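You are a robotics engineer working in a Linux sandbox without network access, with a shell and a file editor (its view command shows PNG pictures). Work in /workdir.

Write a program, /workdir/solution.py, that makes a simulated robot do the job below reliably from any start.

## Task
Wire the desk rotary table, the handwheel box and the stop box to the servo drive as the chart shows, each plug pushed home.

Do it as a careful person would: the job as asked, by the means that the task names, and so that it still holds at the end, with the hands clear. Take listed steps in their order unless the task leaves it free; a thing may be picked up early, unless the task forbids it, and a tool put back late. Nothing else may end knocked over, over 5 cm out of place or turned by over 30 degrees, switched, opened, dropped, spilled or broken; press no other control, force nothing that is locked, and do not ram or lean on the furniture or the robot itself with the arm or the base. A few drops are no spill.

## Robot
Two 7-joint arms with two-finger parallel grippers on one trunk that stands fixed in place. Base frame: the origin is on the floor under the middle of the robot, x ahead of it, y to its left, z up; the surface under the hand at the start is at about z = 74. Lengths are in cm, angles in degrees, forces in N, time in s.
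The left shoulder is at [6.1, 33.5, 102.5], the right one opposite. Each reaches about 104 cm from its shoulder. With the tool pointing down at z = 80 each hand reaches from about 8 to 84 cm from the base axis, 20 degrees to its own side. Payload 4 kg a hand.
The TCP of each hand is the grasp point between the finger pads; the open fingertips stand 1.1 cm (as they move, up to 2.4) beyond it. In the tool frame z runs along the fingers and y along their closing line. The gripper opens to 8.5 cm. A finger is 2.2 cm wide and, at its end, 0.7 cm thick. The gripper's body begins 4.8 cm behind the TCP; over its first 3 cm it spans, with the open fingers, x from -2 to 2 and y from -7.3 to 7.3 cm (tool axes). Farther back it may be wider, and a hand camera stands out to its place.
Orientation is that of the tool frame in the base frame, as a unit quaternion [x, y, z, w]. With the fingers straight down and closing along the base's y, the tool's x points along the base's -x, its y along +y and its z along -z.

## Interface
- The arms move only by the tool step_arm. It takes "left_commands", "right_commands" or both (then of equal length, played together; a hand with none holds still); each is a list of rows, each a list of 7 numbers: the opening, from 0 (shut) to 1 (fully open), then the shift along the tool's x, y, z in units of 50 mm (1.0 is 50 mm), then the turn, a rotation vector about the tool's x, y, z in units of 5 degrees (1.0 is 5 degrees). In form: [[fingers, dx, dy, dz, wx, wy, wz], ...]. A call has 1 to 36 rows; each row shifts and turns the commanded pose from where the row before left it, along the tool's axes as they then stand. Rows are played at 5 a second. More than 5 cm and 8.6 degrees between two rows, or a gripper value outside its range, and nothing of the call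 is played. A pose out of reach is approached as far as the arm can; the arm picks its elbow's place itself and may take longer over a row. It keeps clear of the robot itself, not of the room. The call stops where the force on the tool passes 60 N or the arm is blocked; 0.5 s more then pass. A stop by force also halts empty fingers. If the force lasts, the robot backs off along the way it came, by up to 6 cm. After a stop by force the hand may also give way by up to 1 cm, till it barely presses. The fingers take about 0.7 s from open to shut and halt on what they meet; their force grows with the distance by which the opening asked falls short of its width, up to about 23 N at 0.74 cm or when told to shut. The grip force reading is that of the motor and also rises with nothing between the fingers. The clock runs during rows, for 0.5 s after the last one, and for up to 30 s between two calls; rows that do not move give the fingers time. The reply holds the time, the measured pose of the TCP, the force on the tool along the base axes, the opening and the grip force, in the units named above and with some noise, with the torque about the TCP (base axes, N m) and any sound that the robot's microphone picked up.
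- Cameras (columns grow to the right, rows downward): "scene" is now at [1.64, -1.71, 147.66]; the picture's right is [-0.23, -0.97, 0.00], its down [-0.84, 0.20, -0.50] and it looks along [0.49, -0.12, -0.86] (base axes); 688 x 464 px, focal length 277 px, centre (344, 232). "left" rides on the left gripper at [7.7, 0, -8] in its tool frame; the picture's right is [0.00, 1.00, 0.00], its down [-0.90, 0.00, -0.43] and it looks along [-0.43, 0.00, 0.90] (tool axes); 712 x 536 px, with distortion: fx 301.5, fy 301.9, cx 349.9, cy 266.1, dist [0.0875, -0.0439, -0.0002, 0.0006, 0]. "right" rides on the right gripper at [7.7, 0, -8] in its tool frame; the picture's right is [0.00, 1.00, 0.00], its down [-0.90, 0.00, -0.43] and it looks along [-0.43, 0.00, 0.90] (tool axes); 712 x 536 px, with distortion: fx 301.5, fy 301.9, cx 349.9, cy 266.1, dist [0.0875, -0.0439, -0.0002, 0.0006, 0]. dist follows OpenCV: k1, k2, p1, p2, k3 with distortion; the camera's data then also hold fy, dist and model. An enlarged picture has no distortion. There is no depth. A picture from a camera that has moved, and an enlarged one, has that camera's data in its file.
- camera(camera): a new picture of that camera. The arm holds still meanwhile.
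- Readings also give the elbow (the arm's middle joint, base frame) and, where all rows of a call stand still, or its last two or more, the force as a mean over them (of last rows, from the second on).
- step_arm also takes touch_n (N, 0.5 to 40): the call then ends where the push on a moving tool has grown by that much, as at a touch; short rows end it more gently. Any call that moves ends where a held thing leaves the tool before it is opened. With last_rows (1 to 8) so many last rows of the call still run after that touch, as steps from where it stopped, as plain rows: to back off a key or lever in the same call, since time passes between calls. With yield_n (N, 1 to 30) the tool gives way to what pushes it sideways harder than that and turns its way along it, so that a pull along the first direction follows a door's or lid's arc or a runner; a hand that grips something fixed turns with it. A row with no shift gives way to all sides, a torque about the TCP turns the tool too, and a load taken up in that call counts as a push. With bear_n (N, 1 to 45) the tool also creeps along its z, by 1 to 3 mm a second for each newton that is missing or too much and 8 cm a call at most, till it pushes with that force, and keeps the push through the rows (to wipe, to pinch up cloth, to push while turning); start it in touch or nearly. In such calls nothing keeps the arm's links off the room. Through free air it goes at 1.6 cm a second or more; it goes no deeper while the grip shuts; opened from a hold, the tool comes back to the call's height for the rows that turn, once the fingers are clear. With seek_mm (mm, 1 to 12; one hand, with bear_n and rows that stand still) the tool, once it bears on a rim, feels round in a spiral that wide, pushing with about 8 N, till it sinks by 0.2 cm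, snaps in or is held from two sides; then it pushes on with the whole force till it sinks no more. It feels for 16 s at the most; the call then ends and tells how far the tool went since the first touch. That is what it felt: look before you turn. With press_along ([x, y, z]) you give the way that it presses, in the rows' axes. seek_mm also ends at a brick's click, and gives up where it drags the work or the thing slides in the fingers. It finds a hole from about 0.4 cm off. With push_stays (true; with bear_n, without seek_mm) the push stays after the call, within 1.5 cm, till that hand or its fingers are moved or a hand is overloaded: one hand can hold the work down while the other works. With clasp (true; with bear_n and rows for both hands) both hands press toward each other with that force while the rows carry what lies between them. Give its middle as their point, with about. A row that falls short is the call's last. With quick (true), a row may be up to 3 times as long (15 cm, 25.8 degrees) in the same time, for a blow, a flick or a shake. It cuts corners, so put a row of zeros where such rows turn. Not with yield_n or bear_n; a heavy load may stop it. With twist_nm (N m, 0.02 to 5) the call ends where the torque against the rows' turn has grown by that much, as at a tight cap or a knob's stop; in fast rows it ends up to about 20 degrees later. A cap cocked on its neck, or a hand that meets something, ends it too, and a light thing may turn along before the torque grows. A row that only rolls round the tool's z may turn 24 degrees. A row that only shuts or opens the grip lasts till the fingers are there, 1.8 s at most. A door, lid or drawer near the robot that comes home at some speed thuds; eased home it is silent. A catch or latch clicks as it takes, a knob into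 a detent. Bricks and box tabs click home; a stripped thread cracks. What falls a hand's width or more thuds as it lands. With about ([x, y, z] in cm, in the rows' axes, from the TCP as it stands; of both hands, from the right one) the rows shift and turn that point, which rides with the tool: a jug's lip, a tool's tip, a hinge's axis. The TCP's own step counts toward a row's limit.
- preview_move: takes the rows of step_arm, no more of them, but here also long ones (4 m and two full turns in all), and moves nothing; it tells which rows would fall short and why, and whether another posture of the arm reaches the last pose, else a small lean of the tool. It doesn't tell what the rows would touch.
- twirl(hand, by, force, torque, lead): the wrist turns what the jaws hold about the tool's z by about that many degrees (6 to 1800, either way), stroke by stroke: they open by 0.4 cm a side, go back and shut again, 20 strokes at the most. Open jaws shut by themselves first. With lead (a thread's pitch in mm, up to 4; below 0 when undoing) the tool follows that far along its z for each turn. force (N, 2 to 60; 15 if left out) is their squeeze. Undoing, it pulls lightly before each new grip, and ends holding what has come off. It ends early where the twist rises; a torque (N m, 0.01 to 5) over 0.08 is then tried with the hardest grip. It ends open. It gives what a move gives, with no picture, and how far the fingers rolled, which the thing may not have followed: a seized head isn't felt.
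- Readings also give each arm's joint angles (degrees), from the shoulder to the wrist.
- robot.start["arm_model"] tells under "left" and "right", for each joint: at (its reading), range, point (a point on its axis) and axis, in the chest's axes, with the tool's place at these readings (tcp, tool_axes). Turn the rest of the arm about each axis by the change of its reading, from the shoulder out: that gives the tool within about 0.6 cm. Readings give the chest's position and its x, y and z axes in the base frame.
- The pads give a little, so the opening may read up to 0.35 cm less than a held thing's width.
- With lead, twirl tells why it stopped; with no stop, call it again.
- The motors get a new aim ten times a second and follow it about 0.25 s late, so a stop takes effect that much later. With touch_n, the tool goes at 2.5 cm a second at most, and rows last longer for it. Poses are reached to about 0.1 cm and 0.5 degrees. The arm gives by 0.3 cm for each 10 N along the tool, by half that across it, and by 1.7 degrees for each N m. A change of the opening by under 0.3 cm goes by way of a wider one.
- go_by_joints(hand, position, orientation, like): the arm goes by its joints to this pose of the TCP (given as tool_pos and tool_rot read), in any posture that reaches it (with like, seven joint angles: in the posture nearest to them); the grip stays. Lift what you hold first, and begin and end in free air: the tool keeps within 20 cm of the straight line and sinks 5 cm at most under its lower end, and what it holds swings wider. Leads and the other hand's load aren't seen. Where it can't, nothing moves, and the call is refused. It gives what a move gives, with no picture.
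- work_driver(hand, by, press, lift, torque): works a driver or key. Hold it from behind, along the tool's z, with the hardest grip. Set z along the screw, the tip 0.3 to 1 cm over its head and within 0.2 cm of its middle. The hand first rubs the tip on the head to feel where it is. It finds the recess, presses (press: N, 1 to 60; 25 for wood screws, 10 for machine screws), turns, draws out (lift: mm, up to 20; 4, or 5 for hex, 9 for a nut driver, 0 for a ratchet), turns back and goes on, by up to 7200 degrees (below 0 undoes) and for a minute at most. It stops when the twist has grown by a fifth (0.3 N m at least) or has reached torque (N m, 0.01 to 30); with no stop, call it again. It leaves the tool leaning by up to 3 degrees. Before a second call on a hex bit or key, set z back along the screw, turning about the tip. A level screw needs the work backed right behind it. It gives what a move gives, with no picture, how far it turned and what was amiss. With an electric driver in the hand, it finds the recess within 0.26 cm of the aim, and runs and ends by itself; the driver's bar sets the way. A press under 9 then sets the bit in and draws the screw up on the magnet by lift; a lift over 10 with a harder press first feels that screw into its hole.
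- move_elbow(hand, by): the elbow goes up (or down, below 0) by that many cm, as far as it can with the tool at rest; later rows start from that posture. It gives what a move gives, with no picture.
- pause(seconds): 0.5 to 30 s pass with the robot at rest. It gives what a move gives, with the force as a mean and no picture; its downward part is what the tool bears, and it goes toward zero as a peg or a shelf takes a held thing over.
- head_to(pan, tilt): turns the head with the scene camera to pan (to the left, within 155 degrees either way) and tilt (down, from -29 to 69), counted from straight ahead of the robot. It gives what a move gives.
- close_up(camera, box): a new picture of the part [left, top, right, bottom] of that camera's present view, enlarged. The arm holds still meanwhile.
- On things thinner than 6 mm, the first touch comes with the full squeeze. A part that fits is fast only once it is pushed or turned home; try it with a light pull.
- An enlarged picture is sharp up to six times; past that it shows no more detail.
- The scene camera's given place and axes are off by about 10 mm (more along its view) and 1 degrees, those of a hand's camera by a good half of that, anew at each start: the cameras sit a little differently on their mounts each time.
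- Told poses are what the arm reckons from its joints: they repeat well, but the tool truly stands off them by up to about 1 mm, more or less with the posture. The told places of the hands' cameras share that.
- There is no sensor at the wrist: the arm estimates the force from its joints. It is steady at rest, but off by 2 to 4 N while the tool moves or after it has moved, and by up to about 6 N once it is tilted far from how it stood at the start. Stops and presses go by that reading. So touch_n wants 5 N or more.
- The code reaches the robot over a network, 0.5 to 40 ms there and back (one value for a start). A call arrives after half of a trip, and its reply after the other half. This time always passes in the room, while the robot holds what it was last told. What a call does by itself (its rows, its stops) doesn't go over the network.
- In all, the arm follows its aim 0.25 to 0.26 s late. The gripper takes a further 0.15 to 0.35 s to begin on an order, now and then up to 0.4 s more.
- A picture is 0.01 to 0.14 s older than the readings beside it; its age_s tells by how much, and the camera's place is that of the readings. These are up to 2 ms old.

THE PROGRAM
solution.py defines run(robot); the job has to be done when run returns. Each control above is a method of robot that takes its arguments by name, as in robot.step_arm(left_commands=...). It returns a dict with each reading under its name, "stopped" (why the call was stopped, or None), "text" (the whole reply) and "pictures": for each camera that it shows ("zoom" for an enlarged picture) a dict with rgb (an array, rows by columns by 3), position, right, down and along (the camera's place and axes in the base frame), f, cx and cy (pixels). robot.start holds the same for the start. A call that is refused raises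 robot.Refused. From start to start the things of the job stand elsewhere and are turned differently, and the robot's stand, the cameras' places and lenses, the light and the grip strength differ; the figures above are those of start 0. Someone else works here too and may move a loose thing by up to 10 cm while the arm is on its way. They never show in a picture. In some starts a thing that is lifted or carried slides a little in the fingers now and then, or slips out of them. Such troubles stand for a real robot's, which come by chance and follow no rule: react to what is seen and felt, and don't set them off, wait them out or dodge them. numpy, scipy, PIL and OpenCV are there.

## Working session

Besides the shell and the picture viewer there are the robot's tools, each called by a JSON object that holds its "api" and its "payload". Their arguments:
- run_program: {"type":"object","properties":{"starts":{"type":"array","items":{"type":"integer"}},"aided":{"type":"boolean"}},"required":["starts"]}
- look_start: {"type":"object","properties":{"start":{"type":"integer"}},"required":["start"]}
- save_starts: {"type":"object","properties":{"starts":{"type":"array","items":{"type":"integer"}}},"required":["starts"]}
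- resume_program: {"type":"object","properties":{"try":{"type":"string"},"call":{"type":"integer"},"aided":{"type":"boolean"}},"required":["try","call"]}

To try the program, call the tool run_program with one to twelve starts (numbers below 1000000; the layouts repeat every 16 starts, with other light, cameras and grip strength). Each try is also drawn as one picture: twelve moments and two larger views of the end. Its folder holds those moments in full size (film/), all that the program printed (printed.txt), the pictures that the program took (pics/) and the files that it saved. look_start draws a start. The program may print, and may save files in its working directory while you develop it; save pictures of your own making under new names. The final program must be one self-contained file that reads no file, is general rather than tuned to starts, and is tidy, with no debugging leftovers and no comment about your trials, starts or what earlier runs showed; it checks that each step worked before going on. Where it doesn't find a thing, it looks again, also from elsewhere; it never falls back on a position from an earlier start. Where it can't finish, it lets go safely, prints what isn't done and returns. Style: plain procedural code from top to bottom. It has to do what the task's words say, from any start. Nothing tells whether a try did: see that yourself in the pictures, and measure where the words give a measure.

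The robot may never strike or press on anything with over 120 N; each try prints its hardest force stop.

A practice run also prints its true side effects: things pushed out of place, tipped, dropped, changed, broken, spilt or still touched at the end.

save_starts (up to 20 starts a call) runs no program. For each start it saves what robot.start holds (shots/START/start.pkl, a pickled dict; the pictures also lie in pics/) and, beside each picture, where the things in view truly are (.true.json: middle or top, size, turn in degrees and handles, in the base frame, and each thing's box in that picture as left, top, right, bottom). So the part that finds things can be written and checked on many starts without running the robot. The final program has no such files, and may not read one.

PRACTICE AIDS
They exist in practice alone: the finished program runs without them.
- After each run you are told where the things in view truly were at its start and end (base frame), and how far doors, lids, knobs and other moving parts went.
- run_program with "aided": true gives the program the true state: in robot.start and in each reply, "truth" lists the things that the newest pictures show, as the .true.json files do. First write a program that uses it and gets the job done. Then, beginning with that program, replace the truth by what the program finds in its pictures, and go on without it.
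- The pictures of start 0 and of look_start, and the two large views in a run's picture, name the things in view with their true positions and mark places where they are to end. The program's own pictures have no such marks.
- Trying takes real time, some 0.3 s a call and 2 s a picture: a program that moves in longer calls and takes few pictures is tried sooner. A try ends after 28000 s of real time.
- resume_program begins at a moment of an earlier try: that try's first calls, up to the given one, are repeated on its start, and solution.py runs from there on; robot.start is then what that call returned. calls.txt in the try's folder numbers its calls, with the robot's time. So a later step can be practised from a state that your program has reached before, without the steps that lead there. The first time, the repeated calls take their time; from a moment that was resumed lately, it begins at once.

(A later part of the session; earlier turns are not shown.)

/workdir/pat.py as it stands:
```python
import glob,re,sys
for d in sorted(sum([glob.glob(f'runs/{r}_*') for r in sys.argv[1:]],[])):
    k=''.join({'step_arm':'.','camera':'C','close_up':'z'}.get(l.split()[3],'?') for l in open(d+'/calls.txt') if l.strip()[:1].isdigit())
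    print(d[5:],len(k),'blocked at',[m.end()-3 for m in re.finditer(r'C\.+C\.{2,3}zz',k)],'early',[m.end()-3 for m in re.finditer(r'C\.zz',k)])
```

{"api": "run_program", "payload": {"starts": [576007,640008,704009,768010,832011,896012,960013,48014,112015]}}

```text
start 576007: the program ran to its end; ended at 531 s after 318 calls; force stops 0; side effects: none; picture: runs/065_start576007/film.png
truly, at the start (base frame, cm): orange lead middle [44.6, 20.8, 74.3]; orange plug middle [46.7, 42.9, 74.7], turned -5.0 degrees; orange plug middle [42.8, -1.3, 74.7], turned -5.0 degrees; green lead middle [38.6, 21.4, 74.3]; green plug middle [41.7, 43.4, 74.7], turned -8.0 degrees; green plug middle [35.8, -0.6, 74.7], turned -8.0 degrees; blue lead middle [44.9, 4.2, 74.3]; blue plug middle [43.1, 26.3, 74.8], turned 94.0 degrees; blue plug middle [45.4, -18.0, 74.7], turned 1.0 degrees; yellow lead middle [30.4, -2.0, 74.3]; yellow plug middle [25.1, 19.6, 74.7], turned 14.0 degrees; yellow plug middle [36.0, -23.4, 74.7], turned 14.0 degrees; wiring chart middle [73.3, 9.4, 91.4], turned -95.0 degrees
truly, at the end (base frame, cm): orange lead middle [37.1, 23.4, 76.5]; orange plug middle [47.7, 35.1, 78.2], turned 162.0 degrees; orange plug middle [47.7, 12.0, 78.2], turned 33.0 degrees; green lead middle [36.0, 23.4, 76.0]; green plug middle [47.7, 28.9, 78.2], turned -156.0 degrees; green plug middle [47.7, 18.0, 78.2], turned -35.0 degrees; blue lead middle [36.1, -5.2, 76.0]; blue plug middle [47.7, 0.0, 78.2], turned 94.0 degrees; blue plug middle [47.7, -10.5, 78.2], turned 64.0 degrees; yellow lead middle [37.8, -7.3, 76.7]; yellow plug middle [47.7, 6.0, 78.2], turned 105.0 degrees; yellow plug middle [47.7, -20.7, 78.2], turned -60.0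 degrees; cracked disc middle [29.5, -64.0, 74.8], turned -90.0 degrees; new disc middle [39.5, -56.0, 76.2], turned -90.0 degrees; magnet rotor middle [31.5, 70.0, 76.1], turned -90.0 degrees; disc carrier middle [39.5, -56.0, 75.1], turned -90.0 degrees
All plugs are home.

start 640008: the program ran to its end; ended at 477 s after 299 calls; force stops 0; side effects: none; picture: runs/065_start640008/film.png
truly, at the start (base frame, cm): orange lead middle [51.8, -4.3, 74.3]; orange plug middle [51.8, 17.9, 74.7], turned 0.0 degrees; orange plug middle [52.1, -26.5, 74.7], turned 0.0 degrees; green lead middle [40.6, 3.4, 74.6]; green plug middle [46.4, 24.4, 74.7], turned -12.0 degrees; green plug middle [40.0, -18.1, 74.7], turned 16.0 degrees; blue lead middle [44.0, -7.1, 74.3]; blue plug middle [42.1, 14.6, 74.7], turned 104.0 degrees; blue plug middle [42.0, -29.2, 74.7], turned -9.0 degrees; yellow lead middle [37.4, -11.8, 74.3]; yellow plug middle [40.2, 10.3, 74.7], turned -44.0 degrees; yellow plug middle [34.8, -33.8, 74.7], turned -8.0 degrees; wiring chart middle [78.0, -1.1, 91.4], turned -94.0 degrees
truly, at the end (base frame, cm): orange lead middle [47.1, 8.5, 76.5]; orange plug middle [57.7, 20.1, 78.2], turned 96.0 degrees; orange plug middle [57.7, -3.0, 78.2], turned -25.0 degrees; green lead middle [46.0, 8.3, 76.0]; green plug middle [57.7, 13.9, 78.2], turned -30.0 degrees; green plug middle [57.7, 3.0, 78.2], turned 3.0 degrees; blue lead middle [46.0, -20.1, 76.2]; blue plug middle [57.7, -15.0, 78.2], turned 88.0 degrees; blue plug middle [57.7, -25.5, 78.2], turned 29.0 degrees; yellow lead middle [48.0, -22.3, 76.1]; yellow plug middle [57.7, -9.0, 78.2], turned -87.0 degrees; yellow plug middle [57.7, -35.7, 78.2],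 turned 40.0 degrees; magnet rotor middle [41.5, 55.0, 76.1], turned -90.0 degrees; cracked disc middle [39.5, -79.0, 74.8], turned -90.0 degrees; new disc middle [49.5, -71.0, 76.2], turned -90.0 degrees; disc carrier middle [49.5, -71.0, 75.1], turned -90.0 degrees
All plugs are home.

start 704009: the program ran to its end; ended at 418 s after 263 calls; force stops 0; side effects: none; picture: runs/065_start704009/film.png
truly, at the start (base frame, cm): orange lead middle [49.0, 4.6, 74.3]; orange plug middle [48.0, 26.7, 74.7], turned -1.0 degrees; orange plug middle [50.1, -17.5, 74.7], turned -1.0 degrees; green lead middle [45.6, -4.1, 74.5]; green plug middle [50.6, 17.5, 74.7], turned -9.0 degrees; green plug middle [40.5, -25.7, 74.7], turned 165.0 degrees; blue lead middle [34.6, 3.0, 74.3]; blue plug middle [32.9, 25.1, 74.7], turned 4.0 degrees; blue plug middle [36.6, -19.1, 74.7], turned 5.0 degrees; yellow lead middle [40.2, -16.0, 74.3]; yellow plug middle [36.4, 5.8, 74.7], turned 4.0 degrees; yellow plug middle [45.6, -37.5, 74.7], turned 13.0 degrees; wiring chart middle [76.9, 8.9, 91.4], turned -92.0 degrees
truly, at the end (base frame, cm): orange lead middle [42.2, 13.4, 76.3]; orange plug middle [52.7, 25.1, 78.2], turned -101.0 degrees; orange plug middle [52.7, 2.0, 78.2], turned -87.0 degrees; green lead middle [41.1, 13.1, 75.8]; green plug middle [52.7, 18.9, 78.2], turned -91.0 degrees; green plug middle [52.7, 8.0, 78.1], turned -87.0 degrees; blue lead middle [41.0, -15.1, 76.1]; blue plug middle [52.7, -10.0, 78.2], turned -153.0 degrees; blue plug middle [52.7, -20.5, 78.2], turned -3.0 degrees; yellow lead middle [43.0, -17.3, 76.0]; yellow plug middle [52.7, -4.0, 78.2], turned 165.0 degrees; yellow plug middle [52.7,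 -30.7, 78.2], turned 82.0 degrees; magnet rotor middle [36.5, 60.0, 76.1], turned -90.0 degrees; new disc middle [44.5, -66.0, 76.2], turned -90.0 degrees; cracked disc middle [34.5, -74.0, 74.8], turned -90.0 degrees; disc carrier middle [44.5, -66.0, 75.1], turned -90.0 degrees
All plugs are home.

start 768010: the program ran to its end; ended at 487 s after 297 calls; force stops 0; side effects: none; picture: runs/065_start768010/film.png
truly, at the start (base frame, cm): orange lead middle [45.7, 3.7, 74.3]; orange plug middle [46.6, 25.8, 74.8], turned 85.0 degrees; orange plug middle [44.8, -18.5, 74.7], turned -3.0 degrees; green lead middle [47.8, 22.6, 74.3]; green plug middle [54.5, 43.7, 74.7], turned -19.0 degrees; green plug middle [41.2, 1.3, 74.7], turned -19.0 degrees; blue lead middle [35.7, 13.8, 74.3]; blue plug middle [33.5, 35.9, 74.7], turned 6.0 degrees; blue plug middle [38.2, -8.2, 74.7], turned 6.0 degrees; yellow lead middle [31.4, -3.7, 74.3]; yellow plug middle [32.3, 18.5, 74.7], turned -3.0 degrees; yellow plug middle [30.7, -25.8, 74.7], turned -3.0 degrees; wiring chart middle [75.2, 19.1, 91.4], turned -83.0 degrees
truly, at the end (base frame, cm): orange lead middle [42.1, 23.5, 76.5]; orange plug middle [52.7, 35.1, 78.2], turned -139.0 degrees; orange plug middle [52.7, 12.0, 78.2], turned -106.0 degrees; green lead middle [41.1, 23.4, 76.0]; green plug middle [52.7, 28.9, 78.2], turned -96.0 degrees; green plug middle [52.7, 18.0, 78.2], turned 76.0 degrees; blue lead middle [41.0, -5.1, 76.1]; blue plug middle [52.7, 0.0, 78.2], turned 170.0 degrees; blue plug middle [52.7, -10.5, 78.2], turned 114.0 degrees; yellow lead middle [42.8, -7.3, 76.7]; yellow plug middle [52.7, 6.0, 78.2], turned 137.0 degrees; yellow plug middle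 [52.7, -20.7, 78.2], turned -84.0 degrees; cracked disc middle [34.5, -64.0, 74.8], turned -90.0 degrees; magnet rotor middle [36.5, 70.0, 76.1], turned -90.0 degrees; new disc middle [44.5, -56.0, 76.2], turned -90.0 degrees; disc carrier middle [44.5, -56.0, 75.1], turned -90.0 degrees
All plugs are home.

start 832011: the program ran to its end; ended at 466 s after 294 calls; force stops 0; side effects: none; picture: runs/065_start832011/film.png
truly, at the start (base frame, cm): orange lead middle [43.3, -15.7, 74.3]; orange plug middle [43.1, 6.4, 74.8], turned 89.0 degrees; orange plug middle [44.5, -37.7, 74.7], turned 1.0 degrees; green lead middle [38.6, 10.4, 74.5]; green plug middle [33.6, 31.6, 74.7], turned 16.0 degrees; green plug middle [47.5, -9.6, 74.8], turned 114.0 degrees; blue lead middle [44.5, -2.3, 74.4]; blue plug middle [44.8, 19.7, 74.7], turned 1.0 degrees; blue plug middle [46.1, -24.3, 74.7], turned 7.0 degrees; yellow lead middle [28.1, -7.9, 74.3]; yellow plug middle [30.9, 14.1, 74.7], turned -8.0 degrees; yellow plug middle [25.4, -30.0, 74.7], turned -8.0 degrees; wiring chart middle [69.2, -6.3, 91.4], turned -92.0 degrees; motor cover middle [49.0, 51.5, 75.0], turned -70.0 degrees
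truly, at the end (base frame, cm): orange lead middle [37.1, 8.4, 76.6]; orange plug middle [47.7, 20.1, 78.2], turned -94.0 degrees; orange plug middle [47.7, -3.0, 78.2], turned -87.0 degrees; green lead middle [36.1, 8.3, 76.0]; green plug middle [47.7, 13.9, 78.2], turned 113.0 degrees; green plug middle [47.7, 3.0, 78.2], turned 75.0 degrees; blue lead middle [36.1, -20.3, 76.0]; blue plug middle [47.7, -15.0, 78.2], turned 156.0 degrees; blue plug middle [47.7, -25.5, 78.2], turned -66.0 degrees; yellow lead middle [37.8, -22.3, 76.7]; yellow plug middle [47.7, -9.0, 78.2], turned -118.0 degrees; yellow plug middle [47.7, -35.7, 78.2], turned -74.0 degrees; magnet rotor middle [31.5, 55.0, 76.1], turned -90.0 degrees; new disc middle [39.5, -71.0, 76.2], turned -90.0 degrees; disc carrier middle [39.5, -71.0, 75.1], turned -90.0 degrees; cracked disc middle [29.5, -79.0, 74.8], turned -90.0 degrees
All plugs are home.

start 896012: the program ran to its end; ended at 436 s after 265 calls; force stops 0; side effects: none; picture: runs/065_start896012/film.png
truly, at the start (base frame, cm): orange lead middle [49.7, -6.5, 74.3]; orange plug middle [50.0, 15.7, 74.7], turned -1.0 degrees; orange plug middle [49.8, -28.7, 74.7], turned -1.0 degrees; green lead middle [45.7, 3.4, 74.3]; green plug middle [46.1, 25.6, 74.7], turned -1.0 degrees; green plug middle [45.6, -18.8, 74.7], turned -1.0 degrees; blue lead middle [39.4, -23.1, 74.3]; blue plug middle [38.5, -1.0, 74.7], turned 2.0 degrees; blue plug middle [40.7, -45.3, 74.7], turned 2.0 degrees; yellow lead middle [31.7, -4.0, 74.3]; yellow plug middle [33.4, 18.1, 74.7], turned -5.0 degrees; yellow plug middle [30.2, -26.1, 74.7], turned -5.0 degrees; wiring chart middle [79.7, -14.7, 91.4], turned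 -93.0 degrees
truly, at the end (base frame, cm): orange lead middle [42.4, 3.1, 75.9]; orange plug middle [52.7, 15.1, 78.2], turned -90.0 degrees; orange plug middle [52.7, -8.0, 78.2], turned -90.0 degrees; green lead middle [41.0, 3.4, 76.2]; green plug middle [52.7, 8.9, 78.2], turned 28.0 degrees; green plug middle [52.7, -2.0, 78.2], turned 90.0 degrees; blue lead middle [41.1, -25.1, 76.1]; blue plug middle [52.7, -20.0, 78.2], turned 95.0 degrees; blue plug middle [52.7, -30.5, 78.2], turned 66.0 degrees; yellow lead middle [42.8, -27.3, 76.8]; yellow plug middle [52.7, -14.0, 78.2], turned 75.0 degrees; yellow plug middle [52.7, -40.7, 78.2], turned 66.0 degrees; magnet rotor middle [36.5, 50.0, 76.1], turned -90.0 degrees; motor stator middle [47.5, 71.0, 77.6], turned -90.0 degrees; new disc middle [44.5, -76.0, 76.2], turned -90.0 degrees; disc carrier middle [44.5, -76.0, 75.1], turned -90.0 degrees
All plugs are home.

start 960013: the program ran to its end; ended at 461 s after 288 calls; force stops 0; side effects: none; picture: runs/065_start960013/film.png
truly, at the start (base frame, cm): orange lead middle [40.7, -12.1, 74.6]; orange plug middle [43.1, 9.9, 74.7], turned -4.0 degrees; orange plug middle [40.6, -34.3, 74.7], turned -176.0 degrees; green lead middle [38.3, -6.5, 74.4]; green plug middle [36.9, 14.8, 74.7], turned -13.0 degrees; green plug middle [46.1, -27.0, 74.7], turned -161.0 degrees; blue lead middle [29.6, -20.8, 74.3]; blue plug middle [30.0, 1.4, 74.7], turned -1.0 degrees; blue plug middle [29.5, -43.0, 74.7], turned -1.0 degrees; yellow lead middle [25.4, -20.1, 74.3]; yellow plug middle [26.9, 2.0, 74.7], turned -4.0 degrees; yellow plug middle [24.2, -42.3, 74.7], turned -4.0 degrees; wiring chart middle [70.4, -18.0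, 91.4], turned -94.0 degrees
truly, at the end (base frame, cm): orange lead middle [37.1, 3.5, 76.4]; orange plug middle [47.7, 15.1, 78.2], turned 174.0 degrees; orange plug middle [47.7, -8.0, 78.2], turned 18.0 degrees; green lead middle [36.1, 3.4, 75.9]; green plug middle [47.7, 8.9, 78.2], turned -92.0 degrees; green plug middle [47.7, -2.0, 78.2], turned -89.0 degrees; blue lead middle [36.1, -25.1, 76.0]; blue plug middle [47.7, -20.0, 78.2], turned 129.0 degrees; blue plug middle [47.7, -30.5, 78.2], turned -13.0 degrees; yellow lead middle [37.8, -27.3, 76.6]; yellow plug middle [47.7, -14.0, 78.2], turned 127.0 degrees; yellow plug middle [47.7, -40.7, 78.1], turned 23.0 degrees; magnet rotor middle [31.5, 50.0, 76.1], turned -90.0 degrees; motor stator middle [42.5, 71.0, 77.6], turned -90.0 degrees; new disc middle [39.5, -76.0, 76.2], turned -90.0 degrees; disc carrier middle [39.5, -76.0, 75.1], turned -90.0 degrees
All plugs are home.

start 48014: the program ran to its end; ended at 456 s after 285 calls; force stops 0; side effects: none; picture: runs/065_start48014/film.png
truly, at the start (base frame, cm): orange lead middle [59.6, 3.3, 74.3]; orange plug middle [59.5, 25.5, 74.7], turned 0.0 degrees; orange plug middle [60.0, -18.9, 74.7], turned 0.0 degrees; green lead middle [50.1, 9.8, 74.3]; green plug middle [50.0, 32.0, 74.7], turned 0.0 degrees; green plug middle [50.5, -12.4, 74.7], turned 0.0 degrees; blue lead middle [47.7, -5.8, 74.3]; blue plug middle [45.4, 16.3, 74.7], turned 6.0 degrees; blue plug middle [50.3, -27.9, 74.7], turned 6.0 degrees; yellow lead middle [55.7, 12.4, 74.3]; yellow plug middle [55.6, 34.6, 74.7], turned 0.0 degrees; yellow plug middle [56.0, -9.8, 74.7], turned 0.0 degrees
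truly, at the end (base frame, cm): orange lead middle [52.1, 18.5, 76.6]; orange plug middle [62.7, 30.1, 78.2], turned 146.0 degrees; orange plug middle [62.7, 7.0, 78.2], turned 88.0 degrees; green lead middle [51.0, 18.4, 76.1]; green plug middle [62.7, 23.9, 78.2], turned 164.0 degrees; green plug middle [62.7, 13.0, 78.2], turned 89.0 degrees; blue lead middle [51.0, -10.2, 76.1]; blue plug middle [62.7, -5.0, 78.2], turned -176.0 degrees; blue plug middle [62.7, -15.5, 78.2], turned -64.0 degrees; yellow lead middle [53.0, -12.3, 76.1]; yellow plug middle [62.7, 1.0, 78.2], turned 111.0 degrees; yellow plug middle [62.7, -25.7, 78.2], turned -91.0 degrees; magnet rotor middle [46.5, 65.0, 76.1], turned -90.0 degrees; cracked disc middle [44.5, -69.0, 74.8], turned -90.0 degrees; new disc middle [54.5, -61.0, 76.2], turned -90.0 degrees; disc carrier middle [54.5, -61.0, 75.1], turned -90.0 degrees
All plugs are home.

start 112015: the program ran to its end; ended at 461 s after 285 calls; force stops 0; side effects: none; picture: runs/065_start112015/film.png
truly, at the start (base frame, cm): orange lead middle [59.1, 3.0, 74.3]; orange plug middle [57.4, 25.2, 74.7], turned 4.0 degrees; orange plug middle [61.1, -19.1, 74.7], turned 4.0 degrees; green lead middle [53.4, 10.9, 74.3]; green plug middle [49.8, 32.8, 74.7], turned 9.0 degrees; green plug middle [57.4, -11.0, 74.7], turned 9.0 degrees; blue lead middle [46.3, -5.4, 74.3]; blue plug middle [42.4, 16.5, 74.7], turned 12.0 degrees; blue plug middle [48.3, -27.5, 74.7], turned 1.0 degrees; yellow lead middle [47.9, 6.9, 74.3]; yellow plug middle [44.6, 28.8, 74.7], turned 8.0 degrees; yellow plug middle [50.9, -14.9, 74.7], turned 0.0 degrees
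truly, at the end (base frame, cm): orange lead middle [52.1, 23.5, 76.6]; orange plug middle [62.7, 35.1, 78.2], turned -38.0 degrees; orange plug middle [62.7, 12.0, 78.2], turned 91.0 degrees; green lead middle [51.0, 23.4, 76.1]; green plug middle [62.7, 28.9, 78.2], turned -42.0 degrees; green plug middle [62.7, 18.0, 78.2], turned 89.0 degrees; blue lead middle [51.0, -5.1, 76.2]; blue plug middle [62.7, 0.0, 78.2], turned -109.0 degrees; blue plug middle [62.7, -10.5, 78.2], turned 110.0 degrees; yellow lead middle [53.0, -7.4, 76.0]; yellow plug middle [62.7, 6.0, 78.1], turned -161.0 degrees; yellow plug middle [62.7, -20.7, 78.2], turned -63.0 degrees; cracked disc middle [44.5, -64.0, 74.8], turned -90.0 degrees; magnet rotor middle [46.5, 70.0, 76.1], turned -90.0 degrees; new disc middle [54.5, -56.0, 76.2], turned -90.0 degrees; disc carrier middle [54.5, -56.0, 75.1], turned -90.0 degrees
All plugs are home.
```

```bash
cd /workdir; python3 pat.py 064 065; for r in 065_start576007 059_start568007 064_start120000; do awk '$1+0>0{printf "%s", $4=="step_arm"?".":$4=="camera"?"C":$4=="close_up"?"z":"?"}' runs/$r/calls.txt; echo; done; cat runs/06[45]_*/printed.txt | sort | uniq -c; cmp main.py solution.py && cmp solution.py runs/065_start112015/solution.py && echo same; diff main_v12.py solution.py | grep '^>' 
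```

```text
064_start120000 311 blocked at [] early []
064_start184001 279 blocked at [] early []
064_start256002 263 blocked at [] early []
064_start320003 285 blocked at [] early []
064_start384004 285 blocked at [] early []
064_start448005 276 blocked at [] early []
064_start512006 262 blocked at [] early []
064_start760010 292 blocked at [] early []
064_start888012 265 blocked at [] early []
065_start112015 285 blocked at [] early []
065_start48014 285 blocked at [] early []
065_start576007 318 blocked at [] early []
065_start640008 299 blocked at [] early []
065_start704009 263 blocked at [] early []
065_start768010 297 blocked at [] early []
065_start832011 294 blocked at [] early []
065_start896012 265 blocked at [] early []
065_start960013 288 blocked at [] early []
..?.?C.C.C.C.C.C..C.C.C.C.C.?Czzzz.C.C.....C.C.........zz.C.C.....C.C.........zz.C.C.....C.C.........zz..zz.zz.C.C.....C.C.........zz.C.C.....C.C.........zz.C.C.....C.C......z.......z.......zz.zz.C.C.....C.C......z.......z.......zz.zz.C.C.....C.C......z.......z.......zz.zz.C.C.....C.C......z.......z.......zz.zzzzzzzz
.?C.C.C.C.C.C..C.C.C.C.C.?Czzzz.C.C.....C.C.........zz.C.C.....C.C.........zz.C.C.....C.C.........zz.C.C.....C.C......z.......z.......zz.zz.C.C.....C.C......z.......z.......zz.zz.C.C.....C.C......z.......z.......zz.zz.C.C.....C.C......z.......z.......zz.zzzzzzzz
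..?.?C.C.C.C.C.C..C.C.C.C.C.?Czzzz.C.C.....C.C.........zz.C.C.....C.C.........zz.C.C.....C.C.........zz.C.C.....C.C.........zz.C.C.....C.C......z.......z.......zz.zz.C.C.....C.C......z.......z.......zz.zz.C.C.....C.C.........zz.C.C.....C.C......z.......z.......zz.zz.C.C.....C.C......z.......z.......zz.zzzzzzzz
     18 All plugs are home.
same
> def group_sightings(job, views):
>     """The pictures' sightings gathered by socket, from left to right; stray ones are left out."""
>     sightings = [sighting for view in views for sighting in sockets_in(job, view, 5)]
>     if not sightings:
>         return []
> def find_fronts(job, views):
>     """Move the row's frame in or out to where the pictures agree best on sockets."""
>     origins = from_row(job, [[out, 0, 0] for out in (0, -3, 3, -6, 6)])
>     counts = []
>     for origin in origins:
>         job.row_origin = origin
>         counts.append(sum(map(len, group_sightings(job, views))))
>     job.row_origin = origins[np.argmax(counts)]
> 
> 
>         find_fronts(job, views)
>             groups = group_sightings(job, views)
>     Glare bleaches a plug in full light. In the fingers' shade, the pads and the plug's metal mirror
>     the yellow box, so there yellow has to be fairly pure.
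>     purity = excess / (rgb.max(2) + 60)
>         purity *= 1 + glare(rgb)
>     elif colour == "yellow":
>         limit = max(limit, 0.55 * np.percentile(purity, 99.5))
>     return np.clip((purity - limit) / 0.1, -1, 1)
>     The bite is how far the fingertips reach past the thing's axis. A place where the fingers have
>     come down on something else is shunned.
>     blockings = sum(other.colour == thing.colour and np.linalg.norm(other.place - thing.place) < 1.5
>                     for other in job.blocked)
>         cost += 40 * blockings + 0.02 * abs(position[1] - SIDE[hand] * SHOULDER[1])
>     is_close = move(job, {hand: [(grip.position - 1.5 * fingers, grip.attitude)]}, pace=0.5, touch_n=12)
>     if is_close:
>         slide(job, hand, 1.55 * fingers, 0.25, touch_n=7)
>     if not is_close or (grip.position - tool_pose(job, hand)[0]) @ fingers > thing.radius:
>         job.blocked.append(thing)
>         chart_order=[], overview=None, tried=[], failures=[], blocked=[], cost_limit=40)
```

View /workdir/runs/065_start576007/film.png

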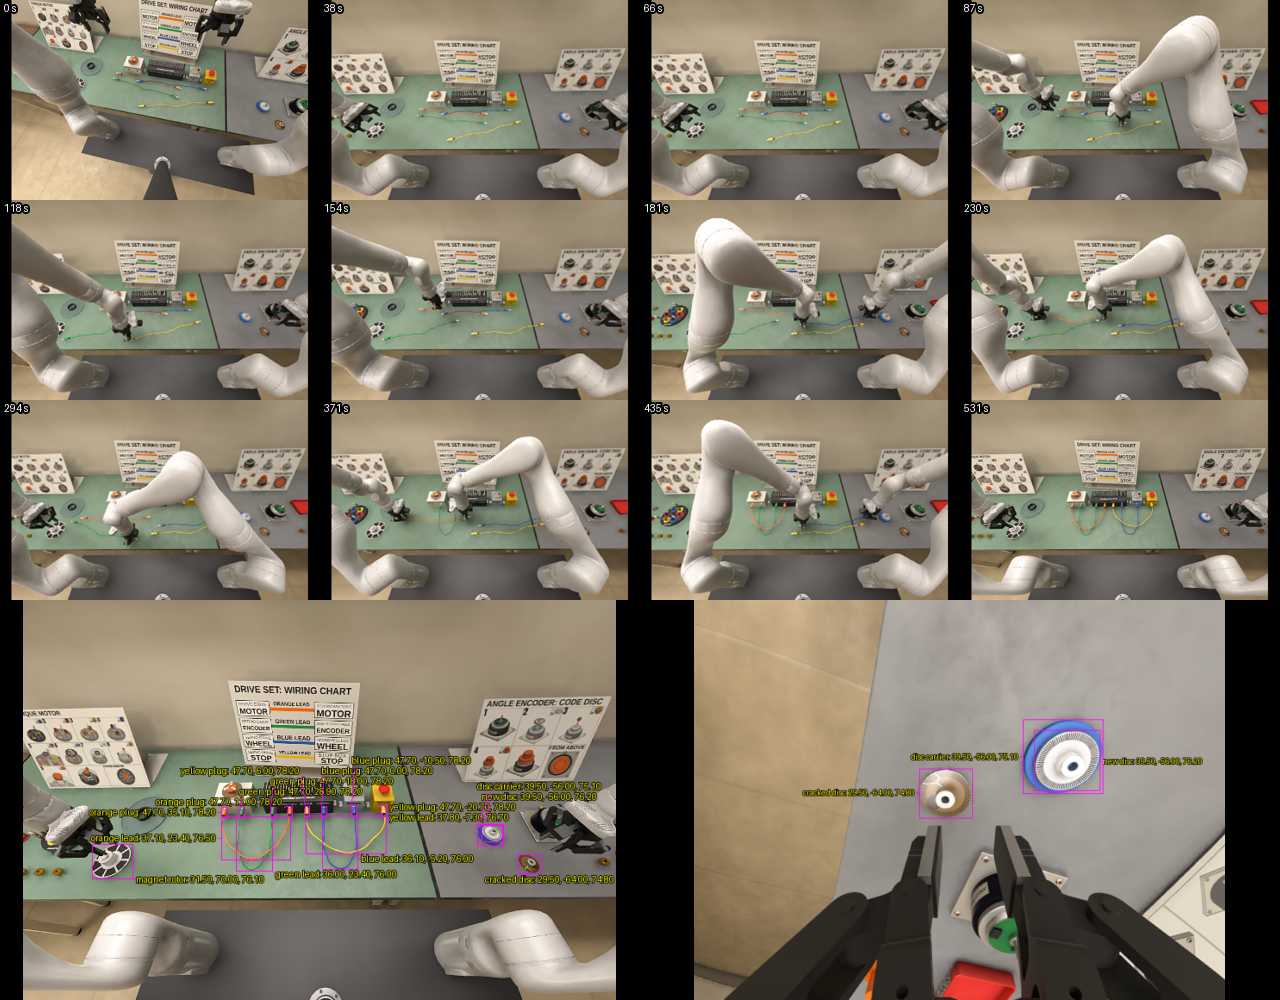

